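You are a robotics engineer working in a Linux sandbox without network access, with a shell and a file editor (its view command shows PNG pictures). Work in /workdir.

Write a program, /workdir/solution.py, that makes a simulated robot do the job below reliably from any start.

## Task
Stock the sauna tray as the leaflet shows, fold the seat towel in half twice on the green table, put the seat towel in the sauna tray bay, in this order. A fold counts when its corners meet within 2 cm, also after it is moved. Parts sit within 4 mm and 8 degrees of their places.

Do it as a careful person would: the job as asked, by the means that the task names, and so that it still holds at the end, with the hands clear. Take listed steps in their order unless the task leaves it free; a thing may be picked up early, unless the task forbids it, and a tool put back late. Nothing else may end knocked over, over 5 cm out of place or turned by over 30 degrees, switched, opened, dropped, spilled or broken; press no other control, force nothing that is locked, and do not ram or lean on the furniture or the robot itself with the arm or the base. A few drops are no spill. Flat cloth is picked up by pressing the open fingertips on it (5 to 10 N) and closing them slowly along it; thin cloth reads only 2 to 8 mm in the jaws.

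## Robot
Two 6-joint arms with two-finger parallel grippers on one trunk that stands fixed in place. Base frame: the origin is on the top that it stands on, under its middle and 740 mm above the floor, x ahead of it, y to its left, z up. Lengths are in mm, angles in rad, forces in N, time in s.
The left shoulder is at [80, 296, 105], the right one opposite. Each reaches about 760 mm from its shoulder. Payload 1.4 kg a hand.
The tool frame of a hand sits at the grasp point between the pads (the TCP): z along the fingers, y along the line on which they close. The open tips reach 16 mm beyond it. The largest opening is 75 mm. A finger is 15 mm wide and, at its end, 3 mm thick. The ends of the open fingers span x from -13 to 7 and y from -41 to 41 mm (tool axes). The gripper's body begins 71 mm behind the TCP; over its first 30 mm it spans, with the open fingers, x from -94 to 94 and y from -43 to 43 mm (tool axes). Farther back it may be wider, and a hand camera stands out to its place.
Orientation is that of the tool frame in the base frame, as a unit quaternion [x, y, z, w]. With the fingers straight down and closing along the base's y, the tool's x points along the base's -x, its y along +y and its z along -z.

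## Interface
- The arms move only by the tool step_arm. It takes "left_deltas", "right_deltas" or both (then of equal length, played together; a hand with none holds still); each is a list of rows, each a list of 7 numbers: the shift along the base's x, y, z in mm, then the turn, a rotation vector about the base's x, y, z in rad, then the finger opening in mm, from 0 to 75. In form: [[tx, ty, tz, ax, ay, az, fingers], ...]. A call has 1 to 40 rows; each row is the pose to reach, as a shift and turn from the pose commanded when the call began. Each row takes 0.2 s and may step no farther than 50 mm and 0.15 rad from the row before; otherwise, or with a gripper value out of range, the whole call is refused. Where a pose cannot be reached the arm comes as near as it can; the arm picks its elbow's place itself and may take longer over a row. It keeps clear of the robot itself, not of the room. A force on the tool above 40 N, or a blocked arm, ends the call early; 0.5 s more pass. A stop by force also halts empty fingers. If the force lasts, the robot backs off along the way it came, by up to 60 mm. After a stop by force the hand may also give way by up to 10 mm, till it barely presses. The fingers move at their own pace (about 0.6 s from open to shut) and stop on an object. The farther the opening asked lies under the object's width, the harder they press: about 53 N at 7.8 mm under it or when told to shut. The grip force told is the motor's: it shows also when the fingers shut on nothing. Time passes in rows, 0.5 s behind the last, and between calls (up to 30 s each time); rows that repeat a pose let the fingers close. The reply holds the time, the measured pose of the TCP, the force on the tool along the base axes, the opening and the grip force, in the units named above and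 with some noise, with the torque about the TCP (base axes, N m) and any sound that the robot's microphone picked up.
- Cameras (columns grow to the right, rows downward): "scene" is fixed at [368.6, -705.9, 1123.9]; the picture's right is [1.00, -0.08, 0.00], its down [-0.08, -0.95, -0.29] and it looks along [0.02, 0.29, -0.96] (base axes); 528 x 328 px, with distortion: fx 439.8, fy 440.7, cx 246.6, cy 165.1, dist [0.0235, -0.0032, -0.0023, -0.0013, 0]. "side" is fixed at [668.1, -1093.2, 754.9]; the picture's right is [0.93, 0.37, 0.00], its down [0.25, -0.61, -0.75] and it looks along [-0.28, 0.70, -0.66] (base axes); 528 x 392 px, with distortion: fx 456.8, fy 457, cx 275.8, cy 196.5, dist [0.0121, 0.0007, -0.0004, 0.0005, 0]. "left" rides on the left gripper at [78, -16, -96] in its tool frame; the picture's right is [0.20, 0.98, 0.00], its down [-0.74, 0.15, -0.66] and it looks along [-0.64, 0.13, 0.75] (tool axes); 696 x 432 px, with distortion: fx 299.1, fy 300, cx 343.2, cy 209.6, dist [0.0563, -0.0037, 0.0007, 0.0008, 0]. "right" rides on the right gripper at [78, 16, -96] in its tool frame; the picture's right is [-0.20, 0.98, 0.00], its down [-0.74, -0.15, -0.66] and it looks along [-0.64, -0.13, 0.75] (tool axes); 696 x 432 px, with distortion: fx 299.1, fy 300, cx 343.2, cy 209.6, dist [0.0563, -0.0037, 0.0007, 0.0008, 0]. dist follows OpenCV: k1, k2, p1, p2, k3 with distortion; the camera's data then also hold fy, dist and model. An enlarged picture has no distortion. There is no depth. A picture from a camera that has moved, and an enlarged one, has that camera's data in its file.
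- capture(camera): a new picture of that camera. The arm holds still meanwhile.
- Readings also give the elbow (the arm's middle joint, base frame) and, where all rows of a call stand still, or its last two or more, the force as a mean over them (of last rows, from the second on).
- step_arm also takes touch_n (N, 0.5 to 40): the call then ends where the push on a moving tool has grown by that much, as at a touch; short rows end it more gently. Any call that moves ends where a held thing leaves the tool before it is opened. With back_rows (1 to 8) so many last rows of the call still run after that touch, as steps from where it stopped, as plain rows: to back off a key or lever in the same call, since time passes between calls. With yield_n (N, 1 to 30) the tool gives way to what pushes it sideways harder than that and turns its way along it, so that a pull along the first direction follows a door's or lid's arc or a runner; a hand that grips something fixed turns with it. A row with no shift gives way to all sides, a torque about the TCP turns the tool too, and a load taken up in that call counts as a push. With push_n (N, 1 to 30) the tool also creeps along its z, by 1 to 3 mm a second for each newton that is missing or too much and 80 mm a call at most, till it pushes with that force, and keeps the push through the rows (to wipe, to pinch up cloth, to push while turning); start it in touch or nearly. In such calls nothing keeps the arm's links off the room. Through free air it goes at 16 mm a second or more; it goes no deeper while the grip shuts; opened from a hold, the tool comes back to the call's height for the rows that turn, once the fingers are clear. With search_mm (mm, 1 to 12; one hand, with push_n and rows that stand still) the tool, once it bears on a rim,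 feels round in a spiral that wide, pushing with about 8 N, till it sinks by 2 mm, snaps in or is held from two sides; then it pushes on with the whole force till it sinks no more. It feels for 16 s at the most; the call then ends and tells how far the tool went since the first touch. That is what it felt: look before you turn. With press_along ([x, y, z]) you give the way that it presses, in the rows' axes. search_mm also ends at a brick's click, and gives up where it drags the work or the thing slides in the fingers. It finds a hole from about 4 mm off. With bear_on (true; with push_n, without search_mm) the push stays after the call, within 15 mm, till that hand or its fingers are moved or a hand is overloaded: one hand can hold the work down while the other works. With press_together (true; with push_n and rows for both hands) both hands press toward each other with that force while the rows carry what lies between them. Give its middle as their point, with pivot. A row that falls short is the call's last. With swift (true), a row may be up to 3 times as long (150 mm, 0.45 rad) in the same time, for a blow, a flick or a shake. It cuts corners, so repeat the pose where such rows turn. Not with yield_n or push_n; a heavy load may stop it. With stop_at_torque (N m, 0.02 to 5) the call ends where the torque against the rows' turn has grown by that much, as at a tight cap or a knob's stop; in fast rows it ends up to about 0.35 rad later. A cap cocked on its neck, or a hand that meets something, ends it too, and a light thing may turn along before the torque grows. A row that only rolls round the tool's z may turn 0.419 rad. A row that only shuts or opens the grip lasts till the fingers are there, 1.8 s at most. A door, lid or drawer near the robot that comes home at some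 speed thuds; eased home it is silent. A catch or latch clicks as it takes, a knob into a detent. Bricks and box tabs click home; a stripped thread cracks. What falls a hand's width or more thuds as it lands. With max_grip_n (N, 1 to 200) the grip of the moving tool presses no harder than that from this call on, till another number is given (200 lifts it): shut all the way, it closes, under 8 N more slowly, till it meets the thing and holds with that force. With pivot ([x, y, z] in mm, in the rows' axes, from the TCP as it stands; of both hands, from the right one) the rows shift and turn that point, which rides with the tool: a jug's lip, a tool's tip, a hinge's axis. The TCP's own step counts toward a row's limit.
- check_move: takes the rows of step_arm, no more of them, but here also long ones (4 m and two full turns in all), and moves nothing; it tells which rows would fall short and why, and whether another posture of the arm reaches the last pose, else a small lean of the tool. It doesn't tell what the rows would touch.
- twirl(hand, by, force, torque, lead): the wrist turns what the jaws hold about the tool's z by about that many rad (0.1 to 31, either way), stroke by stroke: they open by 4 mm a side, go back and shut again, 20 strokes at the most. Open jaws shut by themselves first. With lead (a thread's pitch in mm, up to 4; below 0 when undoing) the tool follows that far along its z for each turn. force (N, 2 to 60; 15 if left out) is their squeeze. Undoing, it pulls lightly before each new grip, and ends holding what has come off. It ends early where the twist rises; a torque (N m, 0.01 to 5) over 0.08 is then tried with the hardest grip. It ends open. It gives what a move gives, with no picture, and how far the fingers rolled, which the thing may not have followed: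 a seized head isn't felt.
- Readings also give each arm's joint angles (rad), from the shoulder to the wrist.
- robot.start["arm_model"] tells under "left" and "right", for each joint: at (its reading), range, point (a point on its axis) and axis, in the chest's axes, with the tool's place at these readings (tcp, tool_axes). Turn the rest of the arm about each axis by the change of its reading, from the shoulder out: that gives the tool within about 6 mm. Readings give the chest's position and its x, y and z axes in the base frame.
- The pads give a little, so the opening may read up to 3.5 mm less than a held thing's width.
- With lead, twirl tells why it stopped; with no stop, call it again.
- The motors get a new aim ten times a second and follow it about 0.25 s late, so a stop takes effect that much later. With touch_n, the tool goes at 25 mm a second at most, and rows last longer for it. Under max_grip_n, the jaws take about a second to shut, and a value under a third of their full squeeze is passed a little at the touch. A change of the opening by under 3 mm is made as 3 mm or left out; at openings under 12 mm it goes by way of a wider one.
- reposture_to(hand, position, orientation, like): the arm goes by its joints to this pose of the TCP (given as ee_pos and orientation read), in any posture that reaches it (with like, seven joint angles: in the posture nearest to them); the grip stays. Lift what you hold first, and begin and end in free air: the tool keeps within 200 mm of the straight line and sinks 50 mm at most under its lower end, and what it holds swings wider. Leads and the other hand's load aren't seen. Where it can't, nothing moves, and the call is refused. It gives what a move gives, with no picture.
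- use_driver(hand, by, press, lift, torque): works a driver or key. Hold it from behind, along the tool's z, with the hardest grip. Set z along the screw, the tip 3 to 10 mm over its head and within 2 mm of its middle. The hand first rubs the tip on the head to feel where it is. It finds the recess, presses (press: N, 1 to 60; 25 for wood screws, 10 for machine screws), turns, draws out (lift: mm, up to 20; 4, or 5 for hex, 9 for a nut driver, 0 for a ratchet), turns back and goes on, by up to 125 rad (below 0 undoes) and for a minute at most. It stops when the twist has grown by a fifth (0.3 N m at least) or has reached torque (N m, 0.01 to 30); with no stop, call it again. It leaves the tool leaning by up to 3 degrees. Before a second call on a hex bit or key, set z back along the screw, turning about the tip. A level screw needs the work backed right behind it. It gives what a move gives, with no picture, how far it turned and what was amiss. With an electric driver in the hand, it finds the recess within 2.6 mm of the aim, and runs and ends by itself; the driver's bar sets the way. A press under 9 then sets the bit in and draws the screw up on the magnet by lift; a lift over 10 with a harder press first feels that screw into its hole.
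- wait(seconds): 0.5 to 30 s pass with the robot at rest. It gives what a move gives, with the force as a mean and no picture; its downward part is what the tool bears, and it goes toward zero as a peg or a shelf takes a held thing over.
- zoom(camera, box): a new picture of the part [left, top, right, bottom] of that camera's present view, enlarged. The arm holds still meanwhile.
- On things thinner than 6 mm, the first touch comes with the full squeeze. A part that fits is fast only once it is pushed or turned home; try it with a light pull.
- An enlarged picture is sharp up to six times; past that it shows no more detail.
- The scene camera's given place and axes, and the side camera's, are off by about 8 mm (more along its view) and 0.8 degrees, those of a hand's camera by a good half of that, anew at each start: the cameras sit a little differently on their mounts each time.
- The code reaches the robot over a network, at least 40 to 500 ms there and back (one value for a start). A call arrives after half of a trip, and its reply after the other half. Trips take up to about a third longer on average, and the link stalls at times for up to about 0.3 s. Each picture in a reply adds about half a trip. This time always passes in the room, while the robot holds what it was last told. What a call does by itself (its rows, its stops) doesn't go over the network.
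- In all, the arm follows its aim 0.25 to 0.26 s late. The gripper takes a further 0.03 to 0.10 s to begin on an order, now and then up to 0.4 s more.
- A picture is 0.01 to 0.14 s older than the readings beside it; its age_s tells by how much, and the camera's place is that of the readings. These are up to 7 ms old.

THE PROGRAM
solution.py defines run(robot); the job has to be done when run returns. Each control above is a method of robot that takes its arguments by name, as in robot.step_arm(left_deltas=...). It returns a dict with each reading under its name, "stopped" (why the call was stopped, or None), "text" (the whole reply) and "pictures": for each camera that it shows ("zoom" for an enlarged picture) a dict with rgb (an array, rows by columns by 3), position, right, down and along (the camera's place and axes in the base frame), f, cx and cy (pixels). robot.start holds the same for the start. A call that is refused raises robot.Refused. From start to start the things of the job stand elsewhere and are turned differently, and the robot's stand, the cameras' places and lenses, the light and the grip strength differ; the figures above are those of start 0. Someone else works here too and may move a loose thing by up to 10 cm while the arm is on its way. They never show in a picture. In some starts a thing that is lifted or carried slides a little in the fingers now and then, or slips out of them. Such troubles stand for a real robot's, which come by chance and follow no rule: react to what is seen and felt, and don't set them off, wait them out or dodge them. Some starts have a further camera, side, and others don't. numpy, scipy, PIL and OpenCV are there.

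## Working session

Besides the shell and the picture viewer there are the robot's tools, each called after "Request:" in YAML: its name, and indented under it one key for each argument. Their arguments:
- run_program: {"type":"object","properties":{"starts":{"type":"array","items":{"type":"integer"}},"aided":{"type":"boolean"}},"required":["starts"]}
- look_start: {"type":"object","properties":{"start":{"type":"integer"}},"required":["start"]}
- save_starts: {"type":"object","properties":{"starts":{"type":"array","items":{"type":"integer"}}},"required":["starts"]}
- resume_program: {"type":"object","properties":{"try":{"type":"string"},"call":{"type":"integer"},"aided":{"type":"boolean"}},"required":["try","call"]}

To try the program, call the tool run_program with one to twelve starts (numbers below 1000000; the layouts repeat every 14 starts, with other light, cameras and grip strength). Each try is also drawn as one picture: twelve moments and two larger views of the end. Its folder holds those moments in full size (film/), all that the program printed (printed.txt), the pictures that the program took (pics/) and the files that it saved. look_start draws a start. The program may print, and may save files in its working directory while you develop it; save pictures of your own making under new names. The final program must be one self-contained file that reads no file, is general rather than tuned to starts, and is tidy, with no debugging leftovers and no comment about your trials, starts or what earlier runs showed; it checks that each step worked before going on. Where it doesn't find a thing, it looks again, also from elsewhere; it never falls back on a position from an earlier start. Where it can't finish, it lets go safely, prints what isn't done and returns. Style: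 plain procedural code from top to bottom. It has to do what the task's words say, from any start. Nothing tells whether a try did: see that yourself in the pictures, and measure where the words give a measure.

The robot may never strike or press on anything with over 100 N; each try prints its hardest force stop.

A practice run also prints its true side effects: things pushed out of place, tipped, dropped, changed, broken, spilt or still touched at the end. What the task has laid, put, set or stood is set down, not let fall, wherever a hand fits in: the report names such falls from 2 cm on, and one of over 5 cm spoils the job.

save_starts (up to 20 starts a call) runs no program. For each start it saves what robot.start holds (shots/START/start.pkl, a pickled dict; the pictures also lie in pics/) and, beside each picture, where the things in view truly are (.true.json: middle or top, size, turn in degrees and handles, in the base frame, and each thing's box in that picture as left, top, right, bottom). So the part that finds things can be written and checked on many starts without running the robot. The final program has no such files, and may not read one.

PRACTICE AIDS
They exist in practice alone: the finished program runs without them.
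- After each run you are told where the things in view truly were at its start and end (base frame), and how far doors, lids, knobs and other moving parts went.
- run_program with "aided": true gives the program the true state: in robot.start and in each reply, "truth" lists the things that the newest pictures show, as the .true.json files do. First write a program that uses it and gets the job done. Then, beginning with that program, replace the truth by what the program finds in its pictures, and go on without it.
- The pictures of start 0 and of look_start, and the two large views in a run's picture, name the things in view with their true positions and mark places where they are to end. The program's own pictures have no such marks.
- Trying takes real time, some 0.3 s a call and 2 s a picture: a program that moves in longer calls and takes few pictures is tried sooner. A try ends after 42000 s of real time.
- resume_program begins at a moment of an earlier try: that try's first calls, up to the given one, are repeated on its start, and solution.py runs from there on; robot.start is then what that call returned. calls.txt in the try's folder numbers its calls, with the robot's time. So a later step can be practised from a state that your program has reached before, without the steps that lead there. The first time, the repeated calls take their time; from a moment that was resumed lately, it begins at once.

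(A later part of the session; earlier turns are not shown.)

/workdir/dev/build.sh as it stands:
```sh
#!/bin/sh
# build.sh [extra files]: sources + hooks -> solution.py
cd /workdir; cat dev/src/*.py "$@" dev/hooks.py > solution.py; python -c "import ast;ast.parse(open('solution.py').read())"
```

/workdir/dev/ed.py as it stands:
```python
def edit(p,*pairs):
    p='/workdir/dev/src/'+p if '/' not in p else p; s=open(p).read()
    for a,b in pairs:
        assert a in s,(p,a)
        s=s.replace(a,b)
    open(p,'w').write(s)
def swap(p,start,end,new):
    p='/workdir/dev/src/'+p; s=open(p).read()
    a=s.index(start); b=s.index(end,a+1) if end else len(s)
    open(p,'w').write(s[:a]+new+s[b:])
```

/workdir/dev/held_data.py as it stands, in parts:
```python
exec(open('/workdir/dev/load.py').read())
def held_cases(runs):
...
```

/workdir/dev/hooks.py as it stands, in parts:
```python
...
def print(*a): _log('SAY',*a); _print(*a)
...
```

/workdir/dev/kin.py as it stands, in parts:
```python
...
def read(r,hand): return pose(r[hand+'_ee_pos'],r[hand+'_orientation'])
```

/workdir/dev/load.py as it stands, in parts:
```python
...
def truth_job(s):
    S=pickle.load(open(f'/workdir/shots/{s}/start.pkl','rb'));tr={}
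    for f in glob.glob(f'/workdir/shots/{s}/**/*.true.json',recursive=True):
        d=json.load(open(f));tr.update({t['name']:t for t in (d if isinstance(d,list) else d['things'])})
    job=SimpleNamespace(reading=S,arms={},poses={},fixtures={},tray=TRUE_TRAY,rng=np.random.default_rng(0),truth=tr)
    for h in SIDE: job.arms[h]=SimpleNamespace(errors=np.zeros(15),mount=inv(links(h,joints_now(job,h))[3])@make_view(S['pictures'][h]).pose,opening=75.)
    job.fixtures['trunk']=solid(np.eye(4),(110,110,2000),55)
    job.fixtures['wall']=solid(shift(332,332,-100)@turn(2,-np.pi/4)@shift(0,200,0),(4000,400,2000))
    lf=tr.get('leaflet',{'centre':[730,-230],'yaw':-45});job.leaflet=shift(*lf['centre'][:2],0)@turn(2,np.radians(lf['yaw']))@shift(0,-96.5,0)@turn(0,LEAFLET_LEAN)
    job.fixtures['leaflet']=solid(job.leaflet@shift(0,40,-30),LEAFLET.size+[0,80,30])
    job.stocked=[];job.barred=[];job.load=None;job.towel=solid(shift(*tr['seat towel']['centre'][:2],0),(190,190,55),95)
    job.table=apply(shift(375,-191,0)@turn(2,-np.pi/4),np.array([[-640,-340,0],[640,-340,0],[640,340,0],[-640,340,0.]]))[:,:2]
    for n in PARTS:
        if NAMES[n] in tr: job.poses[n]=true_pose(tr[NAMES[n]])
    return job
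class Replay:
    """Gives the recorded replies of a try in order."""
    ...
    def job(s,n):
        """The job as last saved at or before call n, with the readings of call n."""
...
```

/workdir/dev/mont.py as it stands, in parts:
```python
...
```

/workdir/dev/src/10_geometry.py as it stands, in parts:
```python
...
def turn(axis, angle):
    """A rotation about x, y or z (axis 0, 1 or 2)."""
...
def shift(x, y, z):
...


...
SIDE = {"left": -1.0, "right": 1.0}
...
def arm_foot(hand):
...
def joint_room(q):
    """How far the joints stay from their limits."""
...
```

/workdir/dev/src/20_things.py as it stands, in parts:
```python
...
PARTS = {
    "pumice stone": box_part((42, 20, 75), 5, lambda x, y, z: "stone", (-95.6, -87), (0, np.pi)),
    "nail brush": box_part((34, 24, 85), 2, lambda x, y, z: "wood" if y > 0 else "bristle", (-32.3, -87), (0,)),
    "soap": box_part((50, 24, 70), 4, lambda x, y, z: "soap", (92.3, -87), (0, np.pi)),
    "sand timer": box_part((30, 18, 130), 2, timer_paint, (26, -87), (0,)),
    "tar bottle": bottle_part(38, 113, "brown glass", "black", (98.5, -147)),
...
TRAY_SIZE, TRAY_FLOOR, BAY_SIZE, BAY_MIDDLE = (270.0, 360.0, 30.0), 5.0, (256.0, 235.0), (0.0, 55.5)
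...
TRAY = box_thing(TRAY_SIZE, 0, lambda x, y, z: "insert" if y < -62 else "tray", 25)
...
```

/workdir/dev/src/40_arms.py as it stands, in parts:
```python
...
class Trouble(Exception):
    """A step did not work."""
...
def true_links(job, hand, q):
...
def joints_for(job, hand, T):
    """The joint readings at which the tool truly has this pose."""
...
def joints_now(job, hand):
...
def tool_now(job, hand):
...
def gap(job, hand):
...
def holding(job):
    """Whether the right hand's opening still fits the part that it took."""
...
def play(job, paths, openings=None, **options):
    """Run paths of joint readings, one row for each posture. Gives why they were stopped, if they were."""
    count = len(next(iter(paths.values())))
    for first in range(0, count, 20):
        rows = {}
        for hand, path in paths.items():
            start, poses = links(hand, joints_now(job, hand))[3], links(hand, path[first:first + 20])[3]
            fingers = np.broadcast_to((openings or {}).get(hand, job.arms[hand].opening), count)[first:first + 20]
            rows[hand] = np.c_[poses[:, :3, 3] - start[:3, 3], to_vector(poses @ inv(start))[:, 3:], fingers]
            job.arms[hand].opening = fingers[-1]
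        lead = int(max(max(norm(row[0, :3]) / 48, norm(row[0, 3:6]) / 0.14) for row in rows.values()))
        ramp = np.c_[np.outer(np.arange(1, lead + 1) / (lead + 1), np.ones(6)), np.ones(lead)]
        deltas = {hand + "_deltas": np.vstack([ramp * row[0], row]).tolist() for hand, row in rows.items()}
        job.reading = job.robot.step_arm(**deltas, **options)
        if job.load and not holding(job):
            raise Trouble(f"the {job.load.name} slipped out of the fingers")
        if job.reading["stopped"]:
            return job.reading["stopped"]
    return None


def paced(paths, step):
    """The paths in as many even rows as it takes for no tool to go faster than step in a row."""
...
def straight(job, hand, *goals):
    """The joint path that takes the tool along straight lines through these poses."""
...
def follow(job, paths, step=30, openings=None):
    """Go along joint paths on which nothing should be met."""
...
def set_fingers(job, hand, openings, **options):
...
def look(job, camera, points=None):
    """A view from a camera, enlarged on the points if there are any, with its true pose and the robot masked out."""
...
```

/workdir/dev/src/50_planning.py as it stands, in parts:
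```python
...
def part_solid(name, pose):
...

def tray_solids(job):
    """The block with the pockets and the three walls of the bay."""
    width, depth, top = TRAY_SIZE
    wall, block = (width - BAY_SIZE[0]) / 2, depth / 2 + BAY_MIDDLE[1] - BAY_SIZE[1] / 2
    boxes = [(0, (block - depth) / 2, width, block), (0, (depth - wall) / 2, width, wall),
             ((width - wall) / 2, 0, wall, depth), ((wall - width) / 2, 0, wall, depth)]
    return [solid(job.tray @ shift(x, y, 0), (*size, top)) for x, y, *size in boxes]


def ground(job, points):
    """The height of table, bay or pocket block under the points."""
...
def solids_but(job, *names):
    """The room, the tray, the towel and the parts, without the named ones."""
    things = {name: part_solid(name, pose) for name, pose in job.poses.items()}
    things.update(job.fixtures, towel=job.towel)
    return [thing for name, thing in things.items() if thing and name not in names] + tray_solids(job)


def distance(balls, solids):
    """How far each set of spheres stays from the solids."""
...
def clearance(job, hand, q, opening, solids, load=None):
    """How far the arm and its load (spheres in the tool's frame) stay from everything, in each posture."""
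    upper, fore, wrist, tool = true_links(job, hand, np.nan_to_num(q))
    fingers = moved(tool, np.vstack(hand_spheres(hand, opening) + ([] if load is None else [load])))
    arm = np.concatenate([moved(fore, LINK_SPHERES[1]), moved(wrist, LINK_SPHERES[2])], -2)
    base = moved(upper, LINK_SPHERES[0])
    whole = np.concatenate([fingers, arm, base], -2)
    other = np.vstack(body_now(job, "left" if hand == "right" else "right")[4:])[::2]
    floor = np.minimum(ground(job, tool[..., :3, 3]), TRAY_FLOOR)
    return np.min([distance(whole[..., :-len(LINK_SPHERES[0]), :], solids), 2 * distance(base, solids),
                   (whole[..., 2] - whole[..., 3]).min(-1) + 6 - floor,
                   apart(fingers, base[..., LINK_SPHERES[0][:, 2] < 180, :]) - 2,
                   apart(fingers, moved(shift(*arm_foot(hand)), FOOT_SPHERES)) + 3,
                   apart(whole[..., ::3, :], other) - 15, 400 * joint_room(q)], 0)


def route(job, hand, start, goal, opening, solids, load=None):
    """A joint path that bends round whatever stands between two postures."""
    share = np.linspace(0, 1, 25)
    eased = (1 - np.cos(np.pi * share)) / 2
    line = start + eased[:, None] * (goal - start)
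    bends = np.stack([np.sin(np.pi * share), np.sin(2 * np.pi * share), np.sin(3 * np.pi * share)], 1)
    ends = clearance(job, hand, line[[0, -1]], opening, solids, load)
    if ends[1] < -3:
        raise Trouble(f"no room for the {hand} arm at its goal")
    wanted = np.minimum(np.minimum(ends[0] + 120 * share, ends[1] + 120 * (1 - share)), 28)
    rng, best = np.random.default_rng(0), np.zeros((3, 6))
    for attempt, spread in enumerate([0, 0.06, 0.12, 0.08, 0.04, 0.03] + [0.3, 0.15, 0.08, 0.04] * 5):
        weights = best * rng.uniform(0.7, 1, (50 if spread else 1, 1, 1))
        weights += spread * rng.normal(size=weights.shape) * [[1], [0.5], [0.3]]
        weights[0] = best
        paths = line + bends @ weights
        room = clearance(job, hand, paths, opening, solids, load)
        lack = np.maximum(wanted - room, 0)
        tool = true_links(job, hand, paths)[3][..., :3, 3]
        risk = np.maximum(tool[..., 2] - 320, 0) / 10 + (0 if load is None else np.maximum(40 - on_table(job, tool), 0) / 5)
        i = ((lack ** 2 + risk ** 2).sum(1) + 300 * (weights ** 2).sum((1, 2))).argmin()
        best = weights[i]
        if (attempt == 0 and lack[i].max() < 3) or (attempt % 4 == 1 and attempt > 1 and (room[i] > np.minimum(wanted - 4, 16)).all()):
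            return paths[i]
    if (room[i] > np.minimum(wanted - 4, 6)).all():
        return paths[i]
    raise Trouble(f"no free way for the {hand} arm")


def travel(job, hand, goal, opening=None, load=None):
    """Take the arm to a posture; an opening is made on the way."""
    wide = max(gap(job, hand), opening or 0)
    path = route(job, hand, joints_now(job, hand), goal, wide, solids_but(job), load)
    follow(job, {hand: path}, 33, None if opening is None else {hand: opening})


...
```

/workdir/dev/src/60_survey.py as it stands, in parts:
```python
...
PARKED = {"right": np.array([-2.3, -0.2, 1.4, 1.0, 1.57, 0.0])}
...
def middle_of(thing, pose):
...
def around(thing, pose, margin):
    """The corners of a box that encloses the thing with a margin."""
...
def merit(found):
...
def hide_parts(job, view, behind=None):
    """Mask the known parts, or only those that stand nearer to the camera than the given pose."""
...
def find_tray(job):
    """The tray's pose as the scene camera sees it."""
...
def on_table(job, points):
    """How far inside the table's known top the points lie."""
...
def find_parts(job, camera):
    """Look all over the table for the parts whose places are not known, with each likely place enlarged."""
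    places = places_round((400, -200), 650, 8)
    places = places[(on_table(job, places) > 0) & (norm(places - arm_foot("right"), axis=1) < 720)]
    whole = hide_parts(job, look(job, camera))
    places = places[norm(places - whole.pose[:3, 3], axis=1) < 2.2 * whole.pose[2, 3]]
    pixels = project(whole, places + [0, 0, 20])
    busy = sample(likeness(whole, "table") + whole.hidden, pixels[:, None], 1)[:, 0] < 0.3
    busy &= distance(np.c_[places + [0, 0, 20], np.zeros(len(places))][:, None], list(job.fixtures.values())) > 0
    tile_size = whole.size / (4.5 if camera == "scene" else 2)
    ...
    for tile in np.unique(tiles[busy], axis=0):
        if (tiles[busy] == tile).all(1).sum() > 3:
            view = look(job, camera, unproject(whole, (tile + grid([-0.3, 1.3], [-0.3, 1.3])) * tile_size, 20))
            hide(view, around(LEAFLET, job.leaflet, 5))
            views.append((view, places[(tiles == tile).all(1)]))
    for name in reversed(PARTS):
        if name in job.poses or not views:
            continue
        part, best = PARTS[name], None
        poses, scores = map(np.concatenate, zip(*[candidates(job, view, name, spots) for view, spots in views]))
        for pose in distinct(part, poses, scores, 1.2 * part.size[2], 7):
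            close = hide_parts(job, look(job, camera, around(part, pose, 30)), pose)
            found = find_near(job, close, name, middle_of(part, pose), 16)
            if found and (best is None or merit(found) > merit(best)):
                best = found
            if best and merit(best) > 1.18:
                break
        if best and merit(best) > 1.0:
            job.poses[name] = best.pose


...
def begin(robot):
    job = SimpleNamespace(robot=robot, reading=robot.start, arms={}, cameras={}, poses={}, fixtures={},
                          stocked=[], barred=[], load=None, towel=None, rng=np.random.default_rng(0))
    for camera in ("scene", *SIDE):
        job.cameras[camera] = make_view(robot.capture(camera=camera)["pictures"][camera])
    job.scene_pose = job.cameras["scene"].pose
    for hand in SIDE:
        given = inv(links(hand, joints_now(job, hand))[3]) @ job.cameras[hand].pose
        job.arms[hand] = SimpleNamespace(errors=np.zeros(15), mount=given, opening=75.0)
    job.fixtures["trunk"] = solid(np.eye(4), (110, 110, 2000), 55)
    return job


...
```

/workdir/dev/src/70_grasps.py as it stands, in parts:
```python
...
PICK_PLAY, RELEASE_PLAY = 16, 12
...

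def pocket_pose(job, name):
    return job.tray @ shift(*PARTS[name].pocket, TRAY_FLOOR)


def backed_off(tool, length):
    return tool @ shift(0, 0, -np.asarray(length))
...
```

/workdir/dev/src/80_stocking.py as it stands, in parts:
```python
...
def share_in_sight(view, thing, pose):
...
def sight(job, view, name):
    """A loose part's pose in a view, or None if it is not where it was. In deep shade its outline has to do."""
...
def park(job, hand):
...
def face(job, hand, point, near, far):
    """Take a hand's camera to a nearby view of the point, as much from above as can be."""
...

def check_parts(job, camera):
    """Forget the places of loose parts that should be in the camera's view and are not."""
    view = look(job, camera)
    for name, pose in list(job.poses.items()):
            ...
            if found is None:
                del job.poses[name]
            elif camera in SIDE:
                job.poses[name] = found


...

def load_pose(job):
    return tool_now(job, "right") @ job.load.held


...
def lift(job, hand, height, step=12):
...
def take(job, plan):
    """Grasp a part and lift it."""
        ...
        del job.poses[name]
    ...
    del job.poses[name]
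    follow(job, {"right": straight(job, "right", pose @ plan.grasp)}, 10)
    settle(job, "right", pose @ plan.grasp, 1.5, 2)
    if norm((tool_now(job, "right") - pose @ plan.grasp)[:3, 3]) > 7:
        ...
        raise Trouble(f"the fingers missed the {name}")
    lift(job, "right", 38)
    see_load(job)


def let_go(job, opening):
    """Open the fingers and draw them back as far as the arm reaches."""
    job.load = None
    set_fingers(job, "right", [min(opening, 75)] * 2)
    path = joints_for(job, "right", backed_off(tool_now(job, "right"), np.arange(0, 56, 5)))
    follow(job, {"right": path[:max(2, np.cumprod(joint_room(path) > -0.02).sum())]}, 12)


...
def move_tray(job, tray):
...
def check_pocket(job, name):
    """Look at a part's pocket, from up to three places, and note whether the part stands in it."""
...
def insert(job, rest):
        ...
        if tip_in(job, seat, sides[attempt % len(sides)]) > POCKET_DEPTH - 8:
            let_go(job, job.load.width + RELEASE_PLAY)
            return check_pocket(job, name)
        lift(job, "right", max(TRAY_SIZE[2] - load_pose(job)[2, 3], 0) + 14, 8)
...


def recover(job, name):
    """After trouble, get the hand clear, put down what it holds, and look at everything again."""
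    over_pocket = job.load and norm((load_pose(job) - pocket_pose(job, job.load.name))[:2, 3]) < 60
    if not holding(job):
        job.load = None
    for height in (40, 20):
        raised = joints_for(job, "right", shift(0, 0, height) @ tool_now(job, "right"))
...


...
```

View /workdir/tmp/m.png

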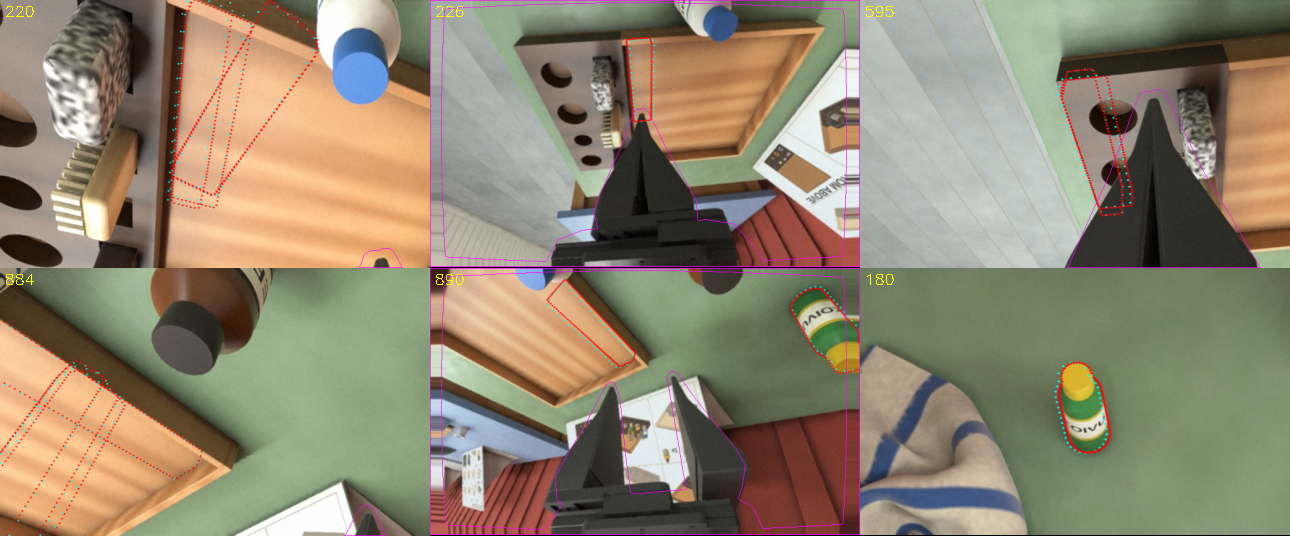

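```bash
cd /workdir && python - <<'E'
exec(open('dev/ed.py').read())
edit('50_planning.py',
('''    """The room, the tray, the towel and the parts, without the named ones."""
    things = {name: part_solid(name, pose) for name, pose in job.poses.items()}
''','''    """The room, the tray, the towel and the parts, without the named ones. A lost part may be in its pocket."""
    lying = [name for name in PARTS if not job.load or name != job.load.name]
    things = {name: part_solid(name, job.poses.get(name, pocket_pose(job, name))) for name in lying}
'''),
('''def tray_solids(job):''','''def pocket_pose(job, name):
    return job.tray @ shift(*PARTS[name].pocket, TRAY_FLOOR)


def tray_solids(job):'''),
('''    share = np.linspace(0, 1, 25)
    eased = (1 - np.cos(np.pi * share)) / 2
    line = start + eased[:, None] * (goal - start)
    bends = np.stack([np.sin(np.pi * share), np.sin(2 * np.pi * share), np.sin(3 * np.pi * share)], 1)
''','''    share = 0.3 * np.linspace(0, 1, 33) + 0.7 * np.sin(np.linspace(0, np.pi / 2, 33)) ** 2
    line = start + np.sin(share[:, None] * np.pi / 2) ** 2 * (goal - start)
    bends = np.sin(np.pi * np.outer(share, [1, 2, 3]))
'''),
('''        if (attempt == 0 and lack[i].max() < 3) or (attempt % 4 == 1 and attempt > 1 and (room[i] > np.minimum(wanted - 4, 16)).all()):
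            return paths[i]
    if (room[i] > np.minimum(wanted - 4, 6)).all():
        return paths[i]
    raise''','''        enough = 25 if attempt == 0 else 6 if attempt == 25 else 16
        if (attempt == 0 or attempt % 4 == 1 < attempt) and (room[i] > np.minimum(wanted - 4, enough)).all():
            if clearance(job, hand, paced({hand: paths[i]}, 6)[hand], opening, solids, load).min() > min(*ends, 4) - 2.5:
                return paths[i]
            best = np.zeros((3, 6))
    raise'''))
edit('70_grasps.py',('''def pocket_pose(job, name):
    return job.tray @ shift(*PARTS[name].pocket, TRAY_FLOOR)


''',''))
edit('60_survey.py',
('''            if found and (best is None or merit(found) > merit(best)):
                best = found
            if best and merit(best) > 1.18:
                break
        if best and merit(best) > 1.0:
            job.poses[name] = best.pose
''','''            score = merit(found) - 0.12 * (ground(job, middle_of(part, found.pose)) > 0) if found else 0
            if score > best_score:
                best, best_score = found.pose, score
            if best_score > 1.18:
                break
        if best_score > 1.0:
            job.poses[name] = best
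        elif best_score > 0.7 and camera == "scene":
            job.hints.append(middle_of(part, best))
'''),
("part, best = PARTS[name], None","part, best, best_score = PARTS[name], None, 0"),
("stocked=[], barred=[],","stocked=[], barred=[], hints=[],"),
('''    """Look all over the table for the parts whose places are not known, with each likely place enlarged."""''',
'''    """Look all over the table for the parts whose places are not known; a doubtful sighting is kept as a hint."""'''))
edit('40_arms.py',
('''        if job.load and not holding(job):
            raise Trouble(f"the {job.load.name} slipped out of the fingers")
''','''        if job.load and not holding(job):
            raise Trouble(f"the {job.load.name} slipped in the fingers")
'''))
swap('80_stocking.py','def check_parts','def load_pose','''def forget(job, name):
    job.hints.append(middle_of(PARTS[name], job.poses.pop(name)))


def check_parts(job, camera):
    """Forget the places of loose parts that should be in the camera's view and are not."""
    view = look(job, camera)
    for name, pose in list(job.poses.items()):
        close = norm(pose[:3, 3] - view.pose[:3, 3]) < 1.8 * view.pose[2, 3]
        if name not in job.stocked and close and share_in_sight(hide_parts(job, view, pose), PARTS[name], pose) > 0.7:
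            found = sight(job, view if camera in SIDE else look(job, camera, around(PARTS[name], pose, 30)), name)
            if found is None:
                forget(job, name)
            elif camera in SIDE:
                job.poses[name] = found


def search(job, name):
    """Check tray and parts with the scene camera, and look for what is missing, also from the hand."""
    park(job, "right")
    tray = find_tray(job)
    if norm(around(TRAY, tray, 0) - around(TRAY, job.tray, 0), axis=1).max() > 12:
        move_tray(job, tray)
    check_parts(job, "scene")
    if len(job.poses) < len(PARTS):
        find_parts(job, "scene")
    tour = ((0, 280), (-0.4, 500), (-0.7, 300), (0.7, 300), (0.2, 480), (1.6, 300), (-0.9, 450), (0.9, 480))
    points = 2 * job.hints[-4:] + [arm_foot("right") * [1, 1, 0] + reach * turn(2, bearing)[:3, 0] for bearing, reach in tour]
    job.hints = []
    for point in points:
        if len(job.poses) < len(PARTS):
            face(job, "right", point, 260, 360)
            find_parts(job, "right")
    if name not in job.poses:
        check_pocket(job, name)
    if name not in job.poses:
        raise Trouble(f"the {name} is not to be seen")


def look_over(job, name):
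    """Check the loose parts from above the named one, and look anew for those that are not in their places."""
    if len(job.poses) < len(PARTS):
        search(job, name)
    for _ in range(3):
        face(job, "right", middle_of(PARTS[name], job.poses[name]), 230, 300)
        known = len(job.poses)
        check_parts(job, "right")
        if len(job.poses) < known:
            find_parts(job, "right")
        if len(job.poses) >= known and name in job.poses:
            return
        search(job, name)


''')
edit('80_stocking.py',
('''        del job.poses[name]
        raise Trouble(f"the {name} is no longer where it was")
''','''        forget(job, name)
        raise Trouble(f"the {name} is no longer where it was")
'''),
('''    del job.poses[name]
    follow(job, {"right": straight(job, "right", pose @ plan.grasp)}, 10)
''','''    follow(job, {"right": straight(job, "right", pose @ plan.grasp)}, 10)
'''),
('''    lift(job, "right", 38)
''','''    del job.poses[name]
    lift(job, "right", 38)
'''),
('''    """Open the fingers and draw them back as far as the arm reaches."""
    job.load = None
    set_fingers(job, "right", [min(opening, 75)] * 2)
    path = joints_for(job, "right", backed_off(tool_now(job, "right"), np.arange(0, 56, 5)))
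    follow(job, {"right": path[:max(2, np.cumprod(joint_room(path) > -0.02).sum())]}, 12)
''','''    """Open the fingers and draw them back till they are clear, or as far as there is room."""
    job.load = None
    set_fingers(job, "right", [min(opening, 75)] * 2)
    lengths = np.arange(0, 121, 5)
    path = joints_for(job, "right", backed_off(tool_now(job, "right"), lengths))
    room = clearance(job, "right", path, gap(job, "right"), solids_but(job))
    usable = np.cumprod((joint_room(path) > -0.02) & ((lengths <= 55) | (room > 2)))
    gain = np.minimum(room, 18) + np.minimum(lengths, 55) - 0.03 * lengths
    follow(job, {"right": path[:max(2, np.where(usable, gain, -np.inf).argmax() + 1)]}, 12)
'''),
('''            let_go(job, job.load.width + RELEASE_PLAY)
''','''            job.poses[name] = pocket_pose(job, name)
            let_go(job, job.load.width + RELEASE_PLAY)
'''),
('''def recover(job, name):
    """After trouble, get the hand clear, put down what it holds, and look at everything again."""
    over_pocket = job.load and norm((load_pose(job) - pocket_pose(job, job.load.name))[:2, 3]) < 60
    if not holding(job):
        job.load = None
''','''def note_slip(job):
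    """A bottle that slips may stay caught by its cap; anything else has fallen where the hand is."""
    part = PARTS[job.load.name]
    if part.round and 15 < gap(job, "right") < job.load.width:
        job.load.held = job.load.held @ shift(0, 0, inv(job.load.held)[2, 3] - part.size[2] - 3)
        job.load.width, job.load.taken = gap(job, "right") + 1, job.load.held @ shift(0, 0, 8)
    else:
        job.hints.append(middle_of(part, load_pose(job)) * [1, 1, 0])
        job.load = None
        set_fingers(job, "right", [gap(job, "right") + 8])


def recover(job, name):
    """After trouble, get the hand clear, put down what it holds, and look at everything again."""
    over_pocket = job.load and norm((load_pose(job) - pocket_pose(job, job.load.name))[:2, 3]) < 60
    if job.load and not holding(job):
        note_slip(job)
'''))
edit('/workdir/dev/load.py',("job.stocked=[];job.barred=[];","job.stocked=[];job.barred=[];job.hints=[];"))
E
grep -n "def take" -A28 dev/src/80_stocking.py
```

```text
130:def take(job, plan):
131-    """Grasp a part and lift it."""
132-    name, part, opening = plan.name, PARTS[plan.name], min(plan.width + PICK_PLAY, 75)
133-    job.poses[name] = plan.pick @ inv(plan.grasp)
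134-    travel(job, "right", joints_for(job, "right", backed_off(plan.pick, 55)), opening)
135-    pose = sight(job, look(job, "right"), name)
136-    if pose is None or norm(around(part, pose, 0) - around(part, job.poses[name], 0), axis=1).max() > 14:
137-        forget(job, name)
138-        raise Trouble(f"the {name} is no longer where it was")
139-    follow(job, {"right": straight(job, "right", backed_off(pose @ plan.grasp, 40))}, 15)
140-    follow(job, {"right": straight(job, "right", pose @ plan.grasp)}, 10)
141-    settle(job, "right", pose @ plan.grasp, 1.5, 2)
142-    if norm((tool_now(job, "right") - pose @ plan.grasp)[:3, 3]) > 7:
143-        job.barred.append(joints_for(job, "right", plan.pick))
144-        let_go(job, opening)
145-        raise Trouble(f"the hand did not get down to the {name}")
146-    set_fingers(job, "right", [0] * 3, max_grip_n=GRIP_FORCE)
147-    tool = tool_now(job, "right")
148-    held = shift(0, -middle_of(part, inv(tool) @ pose)[1], 0) @ inv(tool) @ pose
149-    job.load = SimpleNamespace(name=name, width=plan.width, held=held, taken=held, down=-tool[2, :3])
150-    if not holding(job):
151-        job.barred.append(joints_for(job, "right", plan.pick))
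152-        let_go(job, opening)
153-        raise Trouble(f"the fingers missed the {name}")
154-    del job.poses[name]
155-    lift(job, "right", 38)
156-    see_load(job)
157-
158-
```

```bash
cd /workdir && cat > dev/t26.py <<'E'
exec(open('dev/load.py').read())
R=Replay('020_start2')
job=R.job(188); job.hints=[]; job.poses['sand timer']=pocket_pose(job,'sand timer')
g=np.delete(R.rec['calls'][188][2]['right_joint angles'],2)
for goal in (g,PARKED['right']):
    t=time.time(); p=route(job,'right',joints_now(job,'right'),goal,30,solids_but(job)); print(time.time()-t)
    d=paced({'right':p},33)['right']
    print(np.c_[true_links(job,'right',d)[3][:,:3,3],clearance(job,'right',d,30,solids_but(job))].round()[:12].tolist())
E
python dev/t26.py && dev/build.sh
```

```text
0.3054475784301758
[[431.0, -595.0, 125.0, 18.0], [415.0, -622.0, 124.0, 19.0], [397.0, -648.0, 123.0, 20.0], [377.0, -673.0, 122.0, 22.0], [356.0, -696.0, 122.0, 24.0], [333.0, -717.0, 122.0, 26.0], [309.0, -737.0, 122.0, 28.0], [284.0, -755.0, 125.0, 31.0], [284.0, -752.0, 135.0, 32.0], [306.0, -734.0, 147.0, 31.0], [327.0, -715.0, 161.0, 29.0], [326.0, -707.0, 170.0, 29.0]]
0.2955291271209717
[[432.0, -597.0, 128.0, 18.0], [416.0, -626.0, 130.0, 19.0], [398.0, -653.0, 132.0, 21.0], [377.0, -678.0, 135.0, 22.0], [354.0, -701.0, 137.0, 24.0], [328.0, -722.0, 140.0, 26.0], [301.0, -739.0, 142.0, 28.0], [271.0, -754.0, 143.0, 30.0], [240.0, -765.0, 144.0, 33.0], [208.0, -770.0, 145.0, 35.0], [175.0, -770.0, 145.0, 38.0], [143.0, -764.0, 144.0, 41.0]]
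```

```bash
cd /workdir && python - <<'E'
exec(open('dev/ed.py').read())
swap('50_planning.py','def route(','def travel(','''def stations(path):
    """Postures along a joint path, closer together near its ends, and about how far the tool has gone at each."""
    along = 350 * np.r_[0, np.cumsum(norm(np.diff(path, axis=0) * [1, 1, 1, 0.7, 0.7, 0.4], axis=1))] + np.linspace(0, 1, len(path))
    near = np.minimum([0, 4, 10, 19, 32], along[-1] * np.arange(5) / 26)
    at = np.r_[near, np.linspace(near[-1], along[-1] - near[-1], 22)[1:-1], along[-1] - near[::-1]]
    return np.c_[np.stack([np.interp(at, along, joint) for joint in path.T], 1), at]


def route(job, hand, start, goal, opening, solids, load=None):
    """A joint path that bends round whatever stands between two postures."""
    share = np.linspace(0, 1, 41)
    line = start + np.sin(share[:, None] * np.pi / 2) ** 2 * (goal - start)
    bends = np.sin(np.pi * np.outer(share, [1, 2, 3]))
    ends = clearance(job, hand, line[[0, -1]], opening, solids, load)
    if ends[1] < -3:
        raise Trouble(f"no room for the {hand} arm at its goal")
    rng, best = np.random.default_rng(0), np.zeros((3, 6))
    for attempt, spread in enumerate([0, 0.06, 0.12, 0.08, 0.04, 0.03] + [0.3, 0.15, 0.08, 0.04] * 5):
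        weights = best * rng.uniform(0.7, 1, (50 if spread else 1, 1, 1))
        weights += spread * rng.normal(size=weights.shape) * [[1], [0.5], [0.3]]
        weights[0] = best
        paths = np.array([stations(path) for path in line + bends @ weights])
        paths, gone = paths[..., :6], paths[..., 6]
        wanted = np.minimum(np.minimum(ends[0] + 0.25 * gone, ends[1] + 0.25 * (gone[:, -1:] - gone)), 28)
        room = clearance(job, hand, paths, opening, solids, load)
        lack = np.maximum(wanted - room, 0) + 3 * np.maximum(np.minimum(wanted, 8) - room, 0)
        tool = true_links(job, hand, paths)[3][..., :3, 3]
        risk = np.maximum(tool[..., 2] - 320, 0) / 10 + (0 if load is None else np.maximum(40 - on_table(job, tool), 0) / 5)
        i = ((lack ** 2 + risk ** 2).sum(1) + 300 * (weights ** 2).sum((1, 2))).argmin()
        best, enough = weights[i], 25 if attempt == 0 else 6 if attempt == 25 else 16
        if (attempt == 0 or attempt % 4 == 1 < attempt) and (room[i] > np.minimum(wanted[i] - 4, enough)).all():
            if clearance(job, hand, paced({hand: paths[i]}, 8)[hand], opening, solids, load).min() > min(*ends, 8) - 2.5:
                return paths[i]
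    raise Trouble(f"no free way for the {hand} arm")


''')
E
python dev/t26.py; cat > dev/t27.py <<'E'
# replays all travels of runs offline to test route()
exec(open('dev/load.py').read())
for run in sys.argv[1:]:
    R=Replay(run); out=[]
    keys=list(R.rec['states'])
    for (n,label) in keys:
        if label not in('take','look_over'): continue
        job=R.job(n); job.hints=[]
        m=n
        while len(R.rec['calls'][m][1].get('right_deltas',[]))>=20: m+=1
        if R.rec['calls'][m][0]!='step_arm': continue
        goal=np.delete(R.rec['calls'][m][2]['right_joint angles'],2); t=time.time()
        try:
            p=route(job,'right',joints_now(job,'right'),goal,max(gap(job,'right'),R.rec['calls'][m][2]['right_finger_gap']),solids_but(job))
            out.append('%d:%d/%d %.1fs'%(n,len(paced({'right':p},33)['right']),len(paced({'right':p[[0,-1]]},33)['right']),time.time()-t))
        except Trouble as e: out.append('%d:%s'%(n,e))
    print(run,' '.join(out))
E
python dev/t27.py 020_start11 020_start2 018_start9
```

```text
0.27287983894348145
[[422.0, -590.0, 129.0, 18.0], [398.0, -611.0, 131.0, 19.0], [372.0, -629.0, 134.0, 21.0], [343.0, -644.0, 137.0, 22.0], [312.0, -653.0, 141.0, 24.0], [281.0, -655.0, 146.0, 26.0], [255.0, -648.0, 152.0, 28.0], [237.0, -637.0, 159.0, 30.0], [225.0, -627.0, 166.0, 31.0], [219.0, -624.0, 173.0, 32.0], [218.0, -629.0, 181.0, 33.0], [228.0, -643.0, 190.0, 33.0]]
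0.25586366653442383
[[425.0, -592.0, 121.0, 18.0], [403.0, -617.0, 120.0, 19.0], [380.0, -640.0, 121.0, 20.0], [355.0, -661.0, 123.0, 22.0], [329.0, -681.0, 126.0, 24.0], [301.0, -698.0, 130.0, 26.0], [272.0, -713.0, 136.0, 29.0], [242.0, -725.0, 142.0, 31.0], [211.0, -734.0, 150.0, 34.0], [180.0, -739.0, 158.0, 36.0], [149.0, -742.0, 166.0, 39.0], [117.0, -741.0, 175.0, 42.0]]
020_start11 52:8/8 0.0s 54:6/5 0.3s 74:14/14 0.0s 76:10/10 0.0s 96:10/9 0.0s 98:10/7 0.3s 118:10/10 0.0s 120:9/9 0.0s 134:11/10 0.3s 136:9/7 0.3s 158:6/6 0.0s 160:8/7 0.3s
020_start2 47:14/14 0.0s 49:14/11 0.3s 68:46/14 1.3s 71:17/17 0.0s 99:12/8 0.3s 101:34/16 1.3s 123:37/13 1.3s 126:30/8 1.3s 142:16/11 0.3s 144:35/11 1.3s 158:27/10 1.3s 161:19/18 0.3s 190:21/18 0.3s
018_start9 49:14/13 0.0s 51:5/5 0.0s 70:9/7 0.3s 72:9/9 0.3s 84:6/4 0.3s 86:19/18 0.3s 115:19/18 0.0s 117:2/2 0.0s 137:6/6 0.0s 139:7/6 0.3s 159:10/10 0.0s 161:12/11 0.3s 173:3/3 0.0s 175:7/7 0.0s 187:6/6 0.0s 212:11/9 0.3s 214:7/5 0.3s 239:33/28 0.0s 242:3/3 0.0s 282:12/12 0.3s 284:17/16 0.3s 306:16/15 0.3s 308:5/5 0.0s 373:24/23 0.0s 376:11/11 0.0s 414:18/18 0.3s 416:7/7 0.0s
```

```bash
cd /workdir && python - <<'E'
exec(open('dev/ed.py').read())
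edit('50_planning.py',("2 * distance(base, solids),","2 * distance(base[..., 1:, :], solids),"))
E
python dev/t26.py; python dev/t27.py 020_start2 020_start6 020_start8; dev/build.sh
```

```text
0.008444547653198242
[[428.0, -568.0, 131.0, 26.0], [412.0, -568.0, 136.0, 31.0], [398.0, -567.0, 141.0, 37.0], [383.0, -565.0, 147.0, 42.0]]
0.00948786735534668
[[424.0, -590.0, 136.0, 35.0], [403.0, -611.0, 146.0, 38.0], [379.0, -631.0, 155.0, 41.0], [355.0, -649.0, 164.0, 44.0], [329.0, -665.0, 174.0, 47.0], [302.0, -679.0, 183.0, 51.0], [273.0, -691.0, 192.0, 55.0], [244.0, -701.0, 201.0, 55.0], [215.0, -709.0, 210.0, 55.0], [184.0, -714.0, 219.0, 55.0], [154.0, -717.0, 228.0, 55.0], [123.0, -717.0, 237.0, 55.0]]
020_start2 47:14/14 0.0s 49:12/11 0.3s 68:14/14 0.0s 71:17/17 0.0s 99:8/8 0.0s 101:16/16 0.3s 123:16/13 0.3s 126:11/8 0.3s 142:12/11 0.0s 144:11/11 0.0s 158:13/10 0.3s 161:19/18 0.3s 190:20/18 0.0s
020_start6 50:17/17 0.0s 52:5/4 0.3s 65:12/11 0.3s 67:8/8 0.0s 79:16/16 0.3s 81:3/3 0.0s 100:5/5 0.0s 102:2/2 0.0s 123:6/6 0.0s 125:9/9 0.0s 144:9/9 0.0s 146:11/11 0.0s 160:6/6 0.0s 162:10/10 0.0s 224:5/5 0.0s 281:5/5 0.0s 597:3/3 0.0s 679:8/7 0.3s 735:3/3 0.0s 792:3/3 0.0s 888:5/5 0.0s
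020_start8 63:9/9 0.0s 75:34/28 0.3s 90:9/7 0.3s 102:15/14 0.3s 116:15/13 0.3s 128:20/18 0.3s 143:15/14 0.3s 157:6/5 0.3s 185:25/21 0.0s 199:28/23 0.0s 213:25/21 0.0s 216:18/18 0.0s 243:25/21 0.0s 258:25/21 0.0s
```

Request:
run_program:
  starts: [6,8,2,11]
  aided: true

```text
start 6: the program ran to its end; ended at 994 s after 624 calls; force stops 0; side effects: none; picture: runs/021_start6/film.png
truly, at the start (base frame, mm): tar shampoo bottle middle [371.0, -255.0, 57.0], turned -62.0 degrees; lotion bottle middle [395.0, -372.0, 52.0], turned 45.0 degrees; birch scent bottle middle [248.0, -354.0, 49.0], turned -20.0 degrees; sauna honey bottle middle [198.0, -441.0, 40.0], turned 47.0 degrees; tar soap bar middle [298.0, -384.0, 35.0], turned 28.0 degrees; sauna sand timer middle [476.0, -253.0, 9.0], turned -35.0 degrees; nail brush middle [330.0, -333.0, 43.0], turned -30.0 degrees; pumice stone middle [159.0, -283.0, 38.0], turned -147.0 degrees; seat towel middle [230.0, -108.0, 20.0], its own corners [[192.0, -101.0, 3.0], [103.0, -118.0, 4.0], [221.0, -235.0, 4.0], [339.0, 27.0, 3.0]], 32% lying open; green table top [375.0, -191.0, 0.0], turned -45.0 degrees; sauna tray bay top [541.0, -463.0, 5.0], turned -45.0 degrees; sauna tray middle [502.0, -502.0, 15.0], turned -45.0 degrees; leaflet middle [778.0, -270.0, 133.0], turned -44.0 degrees
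truly, at the end (base frame, mm): tar shampoo bottle middle [465.0, -674.0, 63.0], turned -108.0 degrees; lotion bottle middle [329.0, -535.0, 58.0], turned 16.0 degrees; birch scent bottle middle [419.0, -628.0, 55.0], turned 27.0 degrees; sauna honey bottle middle [376.0, -585.0, 46.0], turned -24.0 degrees; tar soap bar middle [505.0, -627.0, 41.0], turned -46.0 degrees; sauna sand timer middle [459.0, -582.0, 71.0], turned 135.0 degrees; nail brush middle [416.0, -540.0, 49.0], turned 134.0 degrees; pumice stone middle [372.0, -496.0, 44.0], turned 135.0 degrees; seat towel middle [230.0, -108.0, 20.0], its own corners [[192.0, -101.0, 3.0], [103.0, -118.0, 4.0], [221.0, -235.0, 4.0], [338.0, 26.0, 3.0]], 32% lying open; green table top [375.0, -191.0, 0.0], turned -45.0 degrees; sauna tray bay top [541.0, -462.0, 5.0], turned -45.0 degrees; sauna tray middle [501.0, -501.0, 15.0], turned -45.0 degrees
Trying again: the nail brush slipped in the fingers.
Trying again: the soap does not go into its pocket.
Trying again: the sand timer slipped in the fingers.
Trying again: the birch bottle slipped in the fingers.
Trying again: the honey bottle slipped in the fingers.
624 t994 END cpu 220 8

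start 8: the program ran to its end; ended at 556 s after 382 calls; force stops 0; side effects: none; picture: runs/021_start8/film.png
truly, at the start (base frame, mm): tar shampoo bottle middle [317.0, -431.0, 57.0], turned 14.0 degrees; lotion bottle middle [381.0, -381.0, 52.0], turned -130.0 degrees; birch scent bottle middle [232.0, -488.0, 49.0], turned -176.0 degrees; sauna honey bottle middle [282.0, -367.0, 40.0], turned -59.0 degrees; tar soap bar middle [173.0, -437.0, 35.0], turned 120.0 degrees; sauna sand timer middle [458.0, -277.0, 9.0], turned -51.0 degrees; nail brush middle [403.0, -198.0, 43.0], turned -158.0 degrees; pumice stone middle [154.0, -278.0, 38.0], turned 53.0 degrees; seat towel middle [223.0, -124.0, 20.0], its own corners [[189.0, -124.0, 3.0], [96.0, -152.0, 8.0], [230.0, -249.0, 3.0], [311.0, 32.0, 3.0]], 31% lying open; green table top [375.0, -191.0, 0.0], turned -45.0 degrees; sauna tray bay top [541.0, -463.0, 5.0], turned -45.0 degrees; sauna tray middle [502.0, -502.0, 15.0], turned -45.0 degrees; leaflet middle [717.0, -275.0, 133.0], turned -43.0 degrees
truly, at the end (base frame, mm): tar shampoo bottle middle [466.0, -675.0, 63.0], turned 14.0 degrees; lotion bottle middle [331.0, -539.0, 58.0], turned -160.0 degrees; birch scent bottle middle [420.0, -629.0, 55.0], turned 4.0 degrees; sauna honey bottle middle [376.0, -585.0, 46.0], turned -150.0 degrees; tar soap bar middle [505.0, -628.0, 41.0], turned -45.0 degrees; sauna sand timer middle [459.0, -581.0, 71.0], turned -45.0 degrees; nail brush middle [418.0, -542.0, 49.0], turned -44.0 degrees; pumice stone middle [374.0, -497.0, 44.0], turned -44.0 degrees; seat towel middle [223.0, -124.0, 20.0], its own corners [[189.0, -124.0, 3.0], [96.0, -152.0, 8.0], [230.0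, -249.0, 3.0], [311.0, 32.0, 3.0]], 31% lying open; green table top [375.0, -191.0, 0.0], turned -45.0 degrees; sauna tray bay top [541.0, -463.0, 5.0], turned -45.0 degrees; sauna tray middle [502.0, -502.0, 15.0], turned -45.0 degrees
Trying again: the sand timer is no longer where it was.
382 t556 END cpu 93 8

start 2: the program ran to its end; ended at 463 s after 267 calls; force stops 0; side effects: none; picture: runs/021_start2/film.png
truly, at the start (base frame, mm): tar shampoo bottle middle [453.0, -198.0, 57.0], turned -25.0 degrees; lotion bottle middle [154.0, -330.0, 52.0], turned 131.0 degrees; birch scent bottle middle [250.0, -316.0, 49.0], turned -47.0 degrees; sauna honey bottle middle [179.0, -428.0, 40.0], turned -138.0 degrees; tar soap bar middle [300.0, -375.0, 35.0], turned 103.0 degrees; sauna sand timer middle [482.0, -267.0, 9.0], turned -44.0 degrees; nail brush middle [354.0, -253.0, 43.0], turned -136.0 degrees; pumice stone middle [242.0, -461.0, 38.0], turned 78.0 degrees; seat towel middle [217.0, -139.0, 21.0], its own corners [[182.0, -137.0, 3.0], [99.0, -172.0, 3.0], [236.0, -263.0, 3.0], [270.0, 8.0, 3.0]], 29% lying open; green table top [375.0, -191.0, 0.0], turned -45.0 degrees; sauna tray bay top [541.0, -463.0, 5.0], turned -45.0 degrees; sauna tray middle [502.0, -502.0, 15.0], turned -45.0 degrees
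truly, at the end (base frame, mm): tar shampoo bottle middle [466.0, -675.0, 63.0], turned -69.0 degrees; lotion bottle middle [330.0, -537.0, 58.0], turned 11.0 degrees; birch scent bottle middle [420.0, -629.0, 55.0], turned 147.0 degrees; sauna honey bottle middle [378.0, -584.0, 46.0], turned 117.0 degrees; tar soap bar middle [504.0, -628.0, 41.0], turned 135.0 degrees; sauna sand timer middle [458.0, -583.0, 71.0], turned -45.0 degrees; nail brush middle [418.0, -540.0, 49.0], turned -45.0 degrees; pumice stone middle [372.0, -497.0, 44.0], turned 134.0 degrees; seat towel middle [217.0, -139.0, 21.0], its own corners [[182.0, -137.0, 3.0], [99.0, -172.0, 3.0], [236.0, -263.0, 3.0], [270.0, 8.0, 3.0]], 29% lying open; green table top [375.0, -191.0, 0.0], turned -45.0 degrees; sauna tray bay top [541.0, -463.0, 5.0], turned -45.0 degrees; sauna tray middle [502.0, -502.0, 15.0], turned -45.0 degrees
267 t463 END cpu 41 8

start 11: the program ran to its end; ended at 525 s after 304 calls; force stops 0; side effects: none; picture: runs/021_start11/film.png
truly, at the start (base frame, mm): tar shampoo bottle middle [280.0, -460.0, 57.0], turned -133.0 degrees; lotion bottle middle [419.0, -204.0, 52.0], turned -52.0 degrees; birch scent bottle middle [304.0, -328.0, 49.0], turned 95.0 degrees; sauna honey bottle middle [175.0, -342.0, 40.0], turned 51.0 degrees; tar soap bar middle [350.0, -264.0, 35.0], turned -135.0 degrees; sauna sand timer middle [374.0, -346.0, 9.0], turned -49.0 degrees; nail brush middle [199.0, -427.0, 43.0], turned -88.0 degrees; pumice stone middle [234.0, -389.0, 38.0], turned -64.0 degrees; seat towel middle [276.0, -142.0, 21.0], its own corners [[243.0, -131.0, 3.0], [152.0, -144.0, 4.0], [249.0, -253.0, 4.0], [352.0, -19.0, 3.0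]], 28% lying open; green table top [375.0, -191.0, 0.0], turned -45.0 degrees; sauna tray bay top [541.0, -463.0, 5.0], turned -45.0 degrees; sauna tray middle [502.0, -502.0, 15.0], turned -45.0 degrees
truly, at the end (base frame, mm): tar shampoo bottle middle [467.0, -675.0, 63.0], turned -148.0 degrees; lotion bottle middle [330.0, -536.0, 58.0], turned -110.0 degrees; birch scent bottle middle [421.0, -629.0, 55.0], turned -70.0 degrees; sauna honey bottle middle [376.0, -585.0, 46.0], turned -41.0 degrees; tar soap bar middle [505.0, -629.0, 41.0], turned 135.0 degrees; sauna sand timer middle [459.0, -581.0, 71.0], turned -45.0 degrees; nail brush middle [416.0, -541.0, 49.0], turned -46.0 degrees; pumice stone middle [371.0, -496.0, 44.0], turned -46.0 degrees; seat towel middle [276.0, -142.0, 21.0], its own corners [[243.0, -131.0, 3.0], [152.0, -144.0, 4.0], [249.0, -253.0, 4.0], [352.0, -19.0, 3.0]], 28% lying open; green table top [375.0, -191.0, 0.0], turned -45.0 degrees; sauna tray bay top [541.0, -463.0, 5.0], turned -45.0 degrees; sauna tray middle [502.0, -502.0, 15.0], turned -45.0 degrees
Trying again: the soap does not go into its pocket.
304 t524 END cpu 47 8
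```

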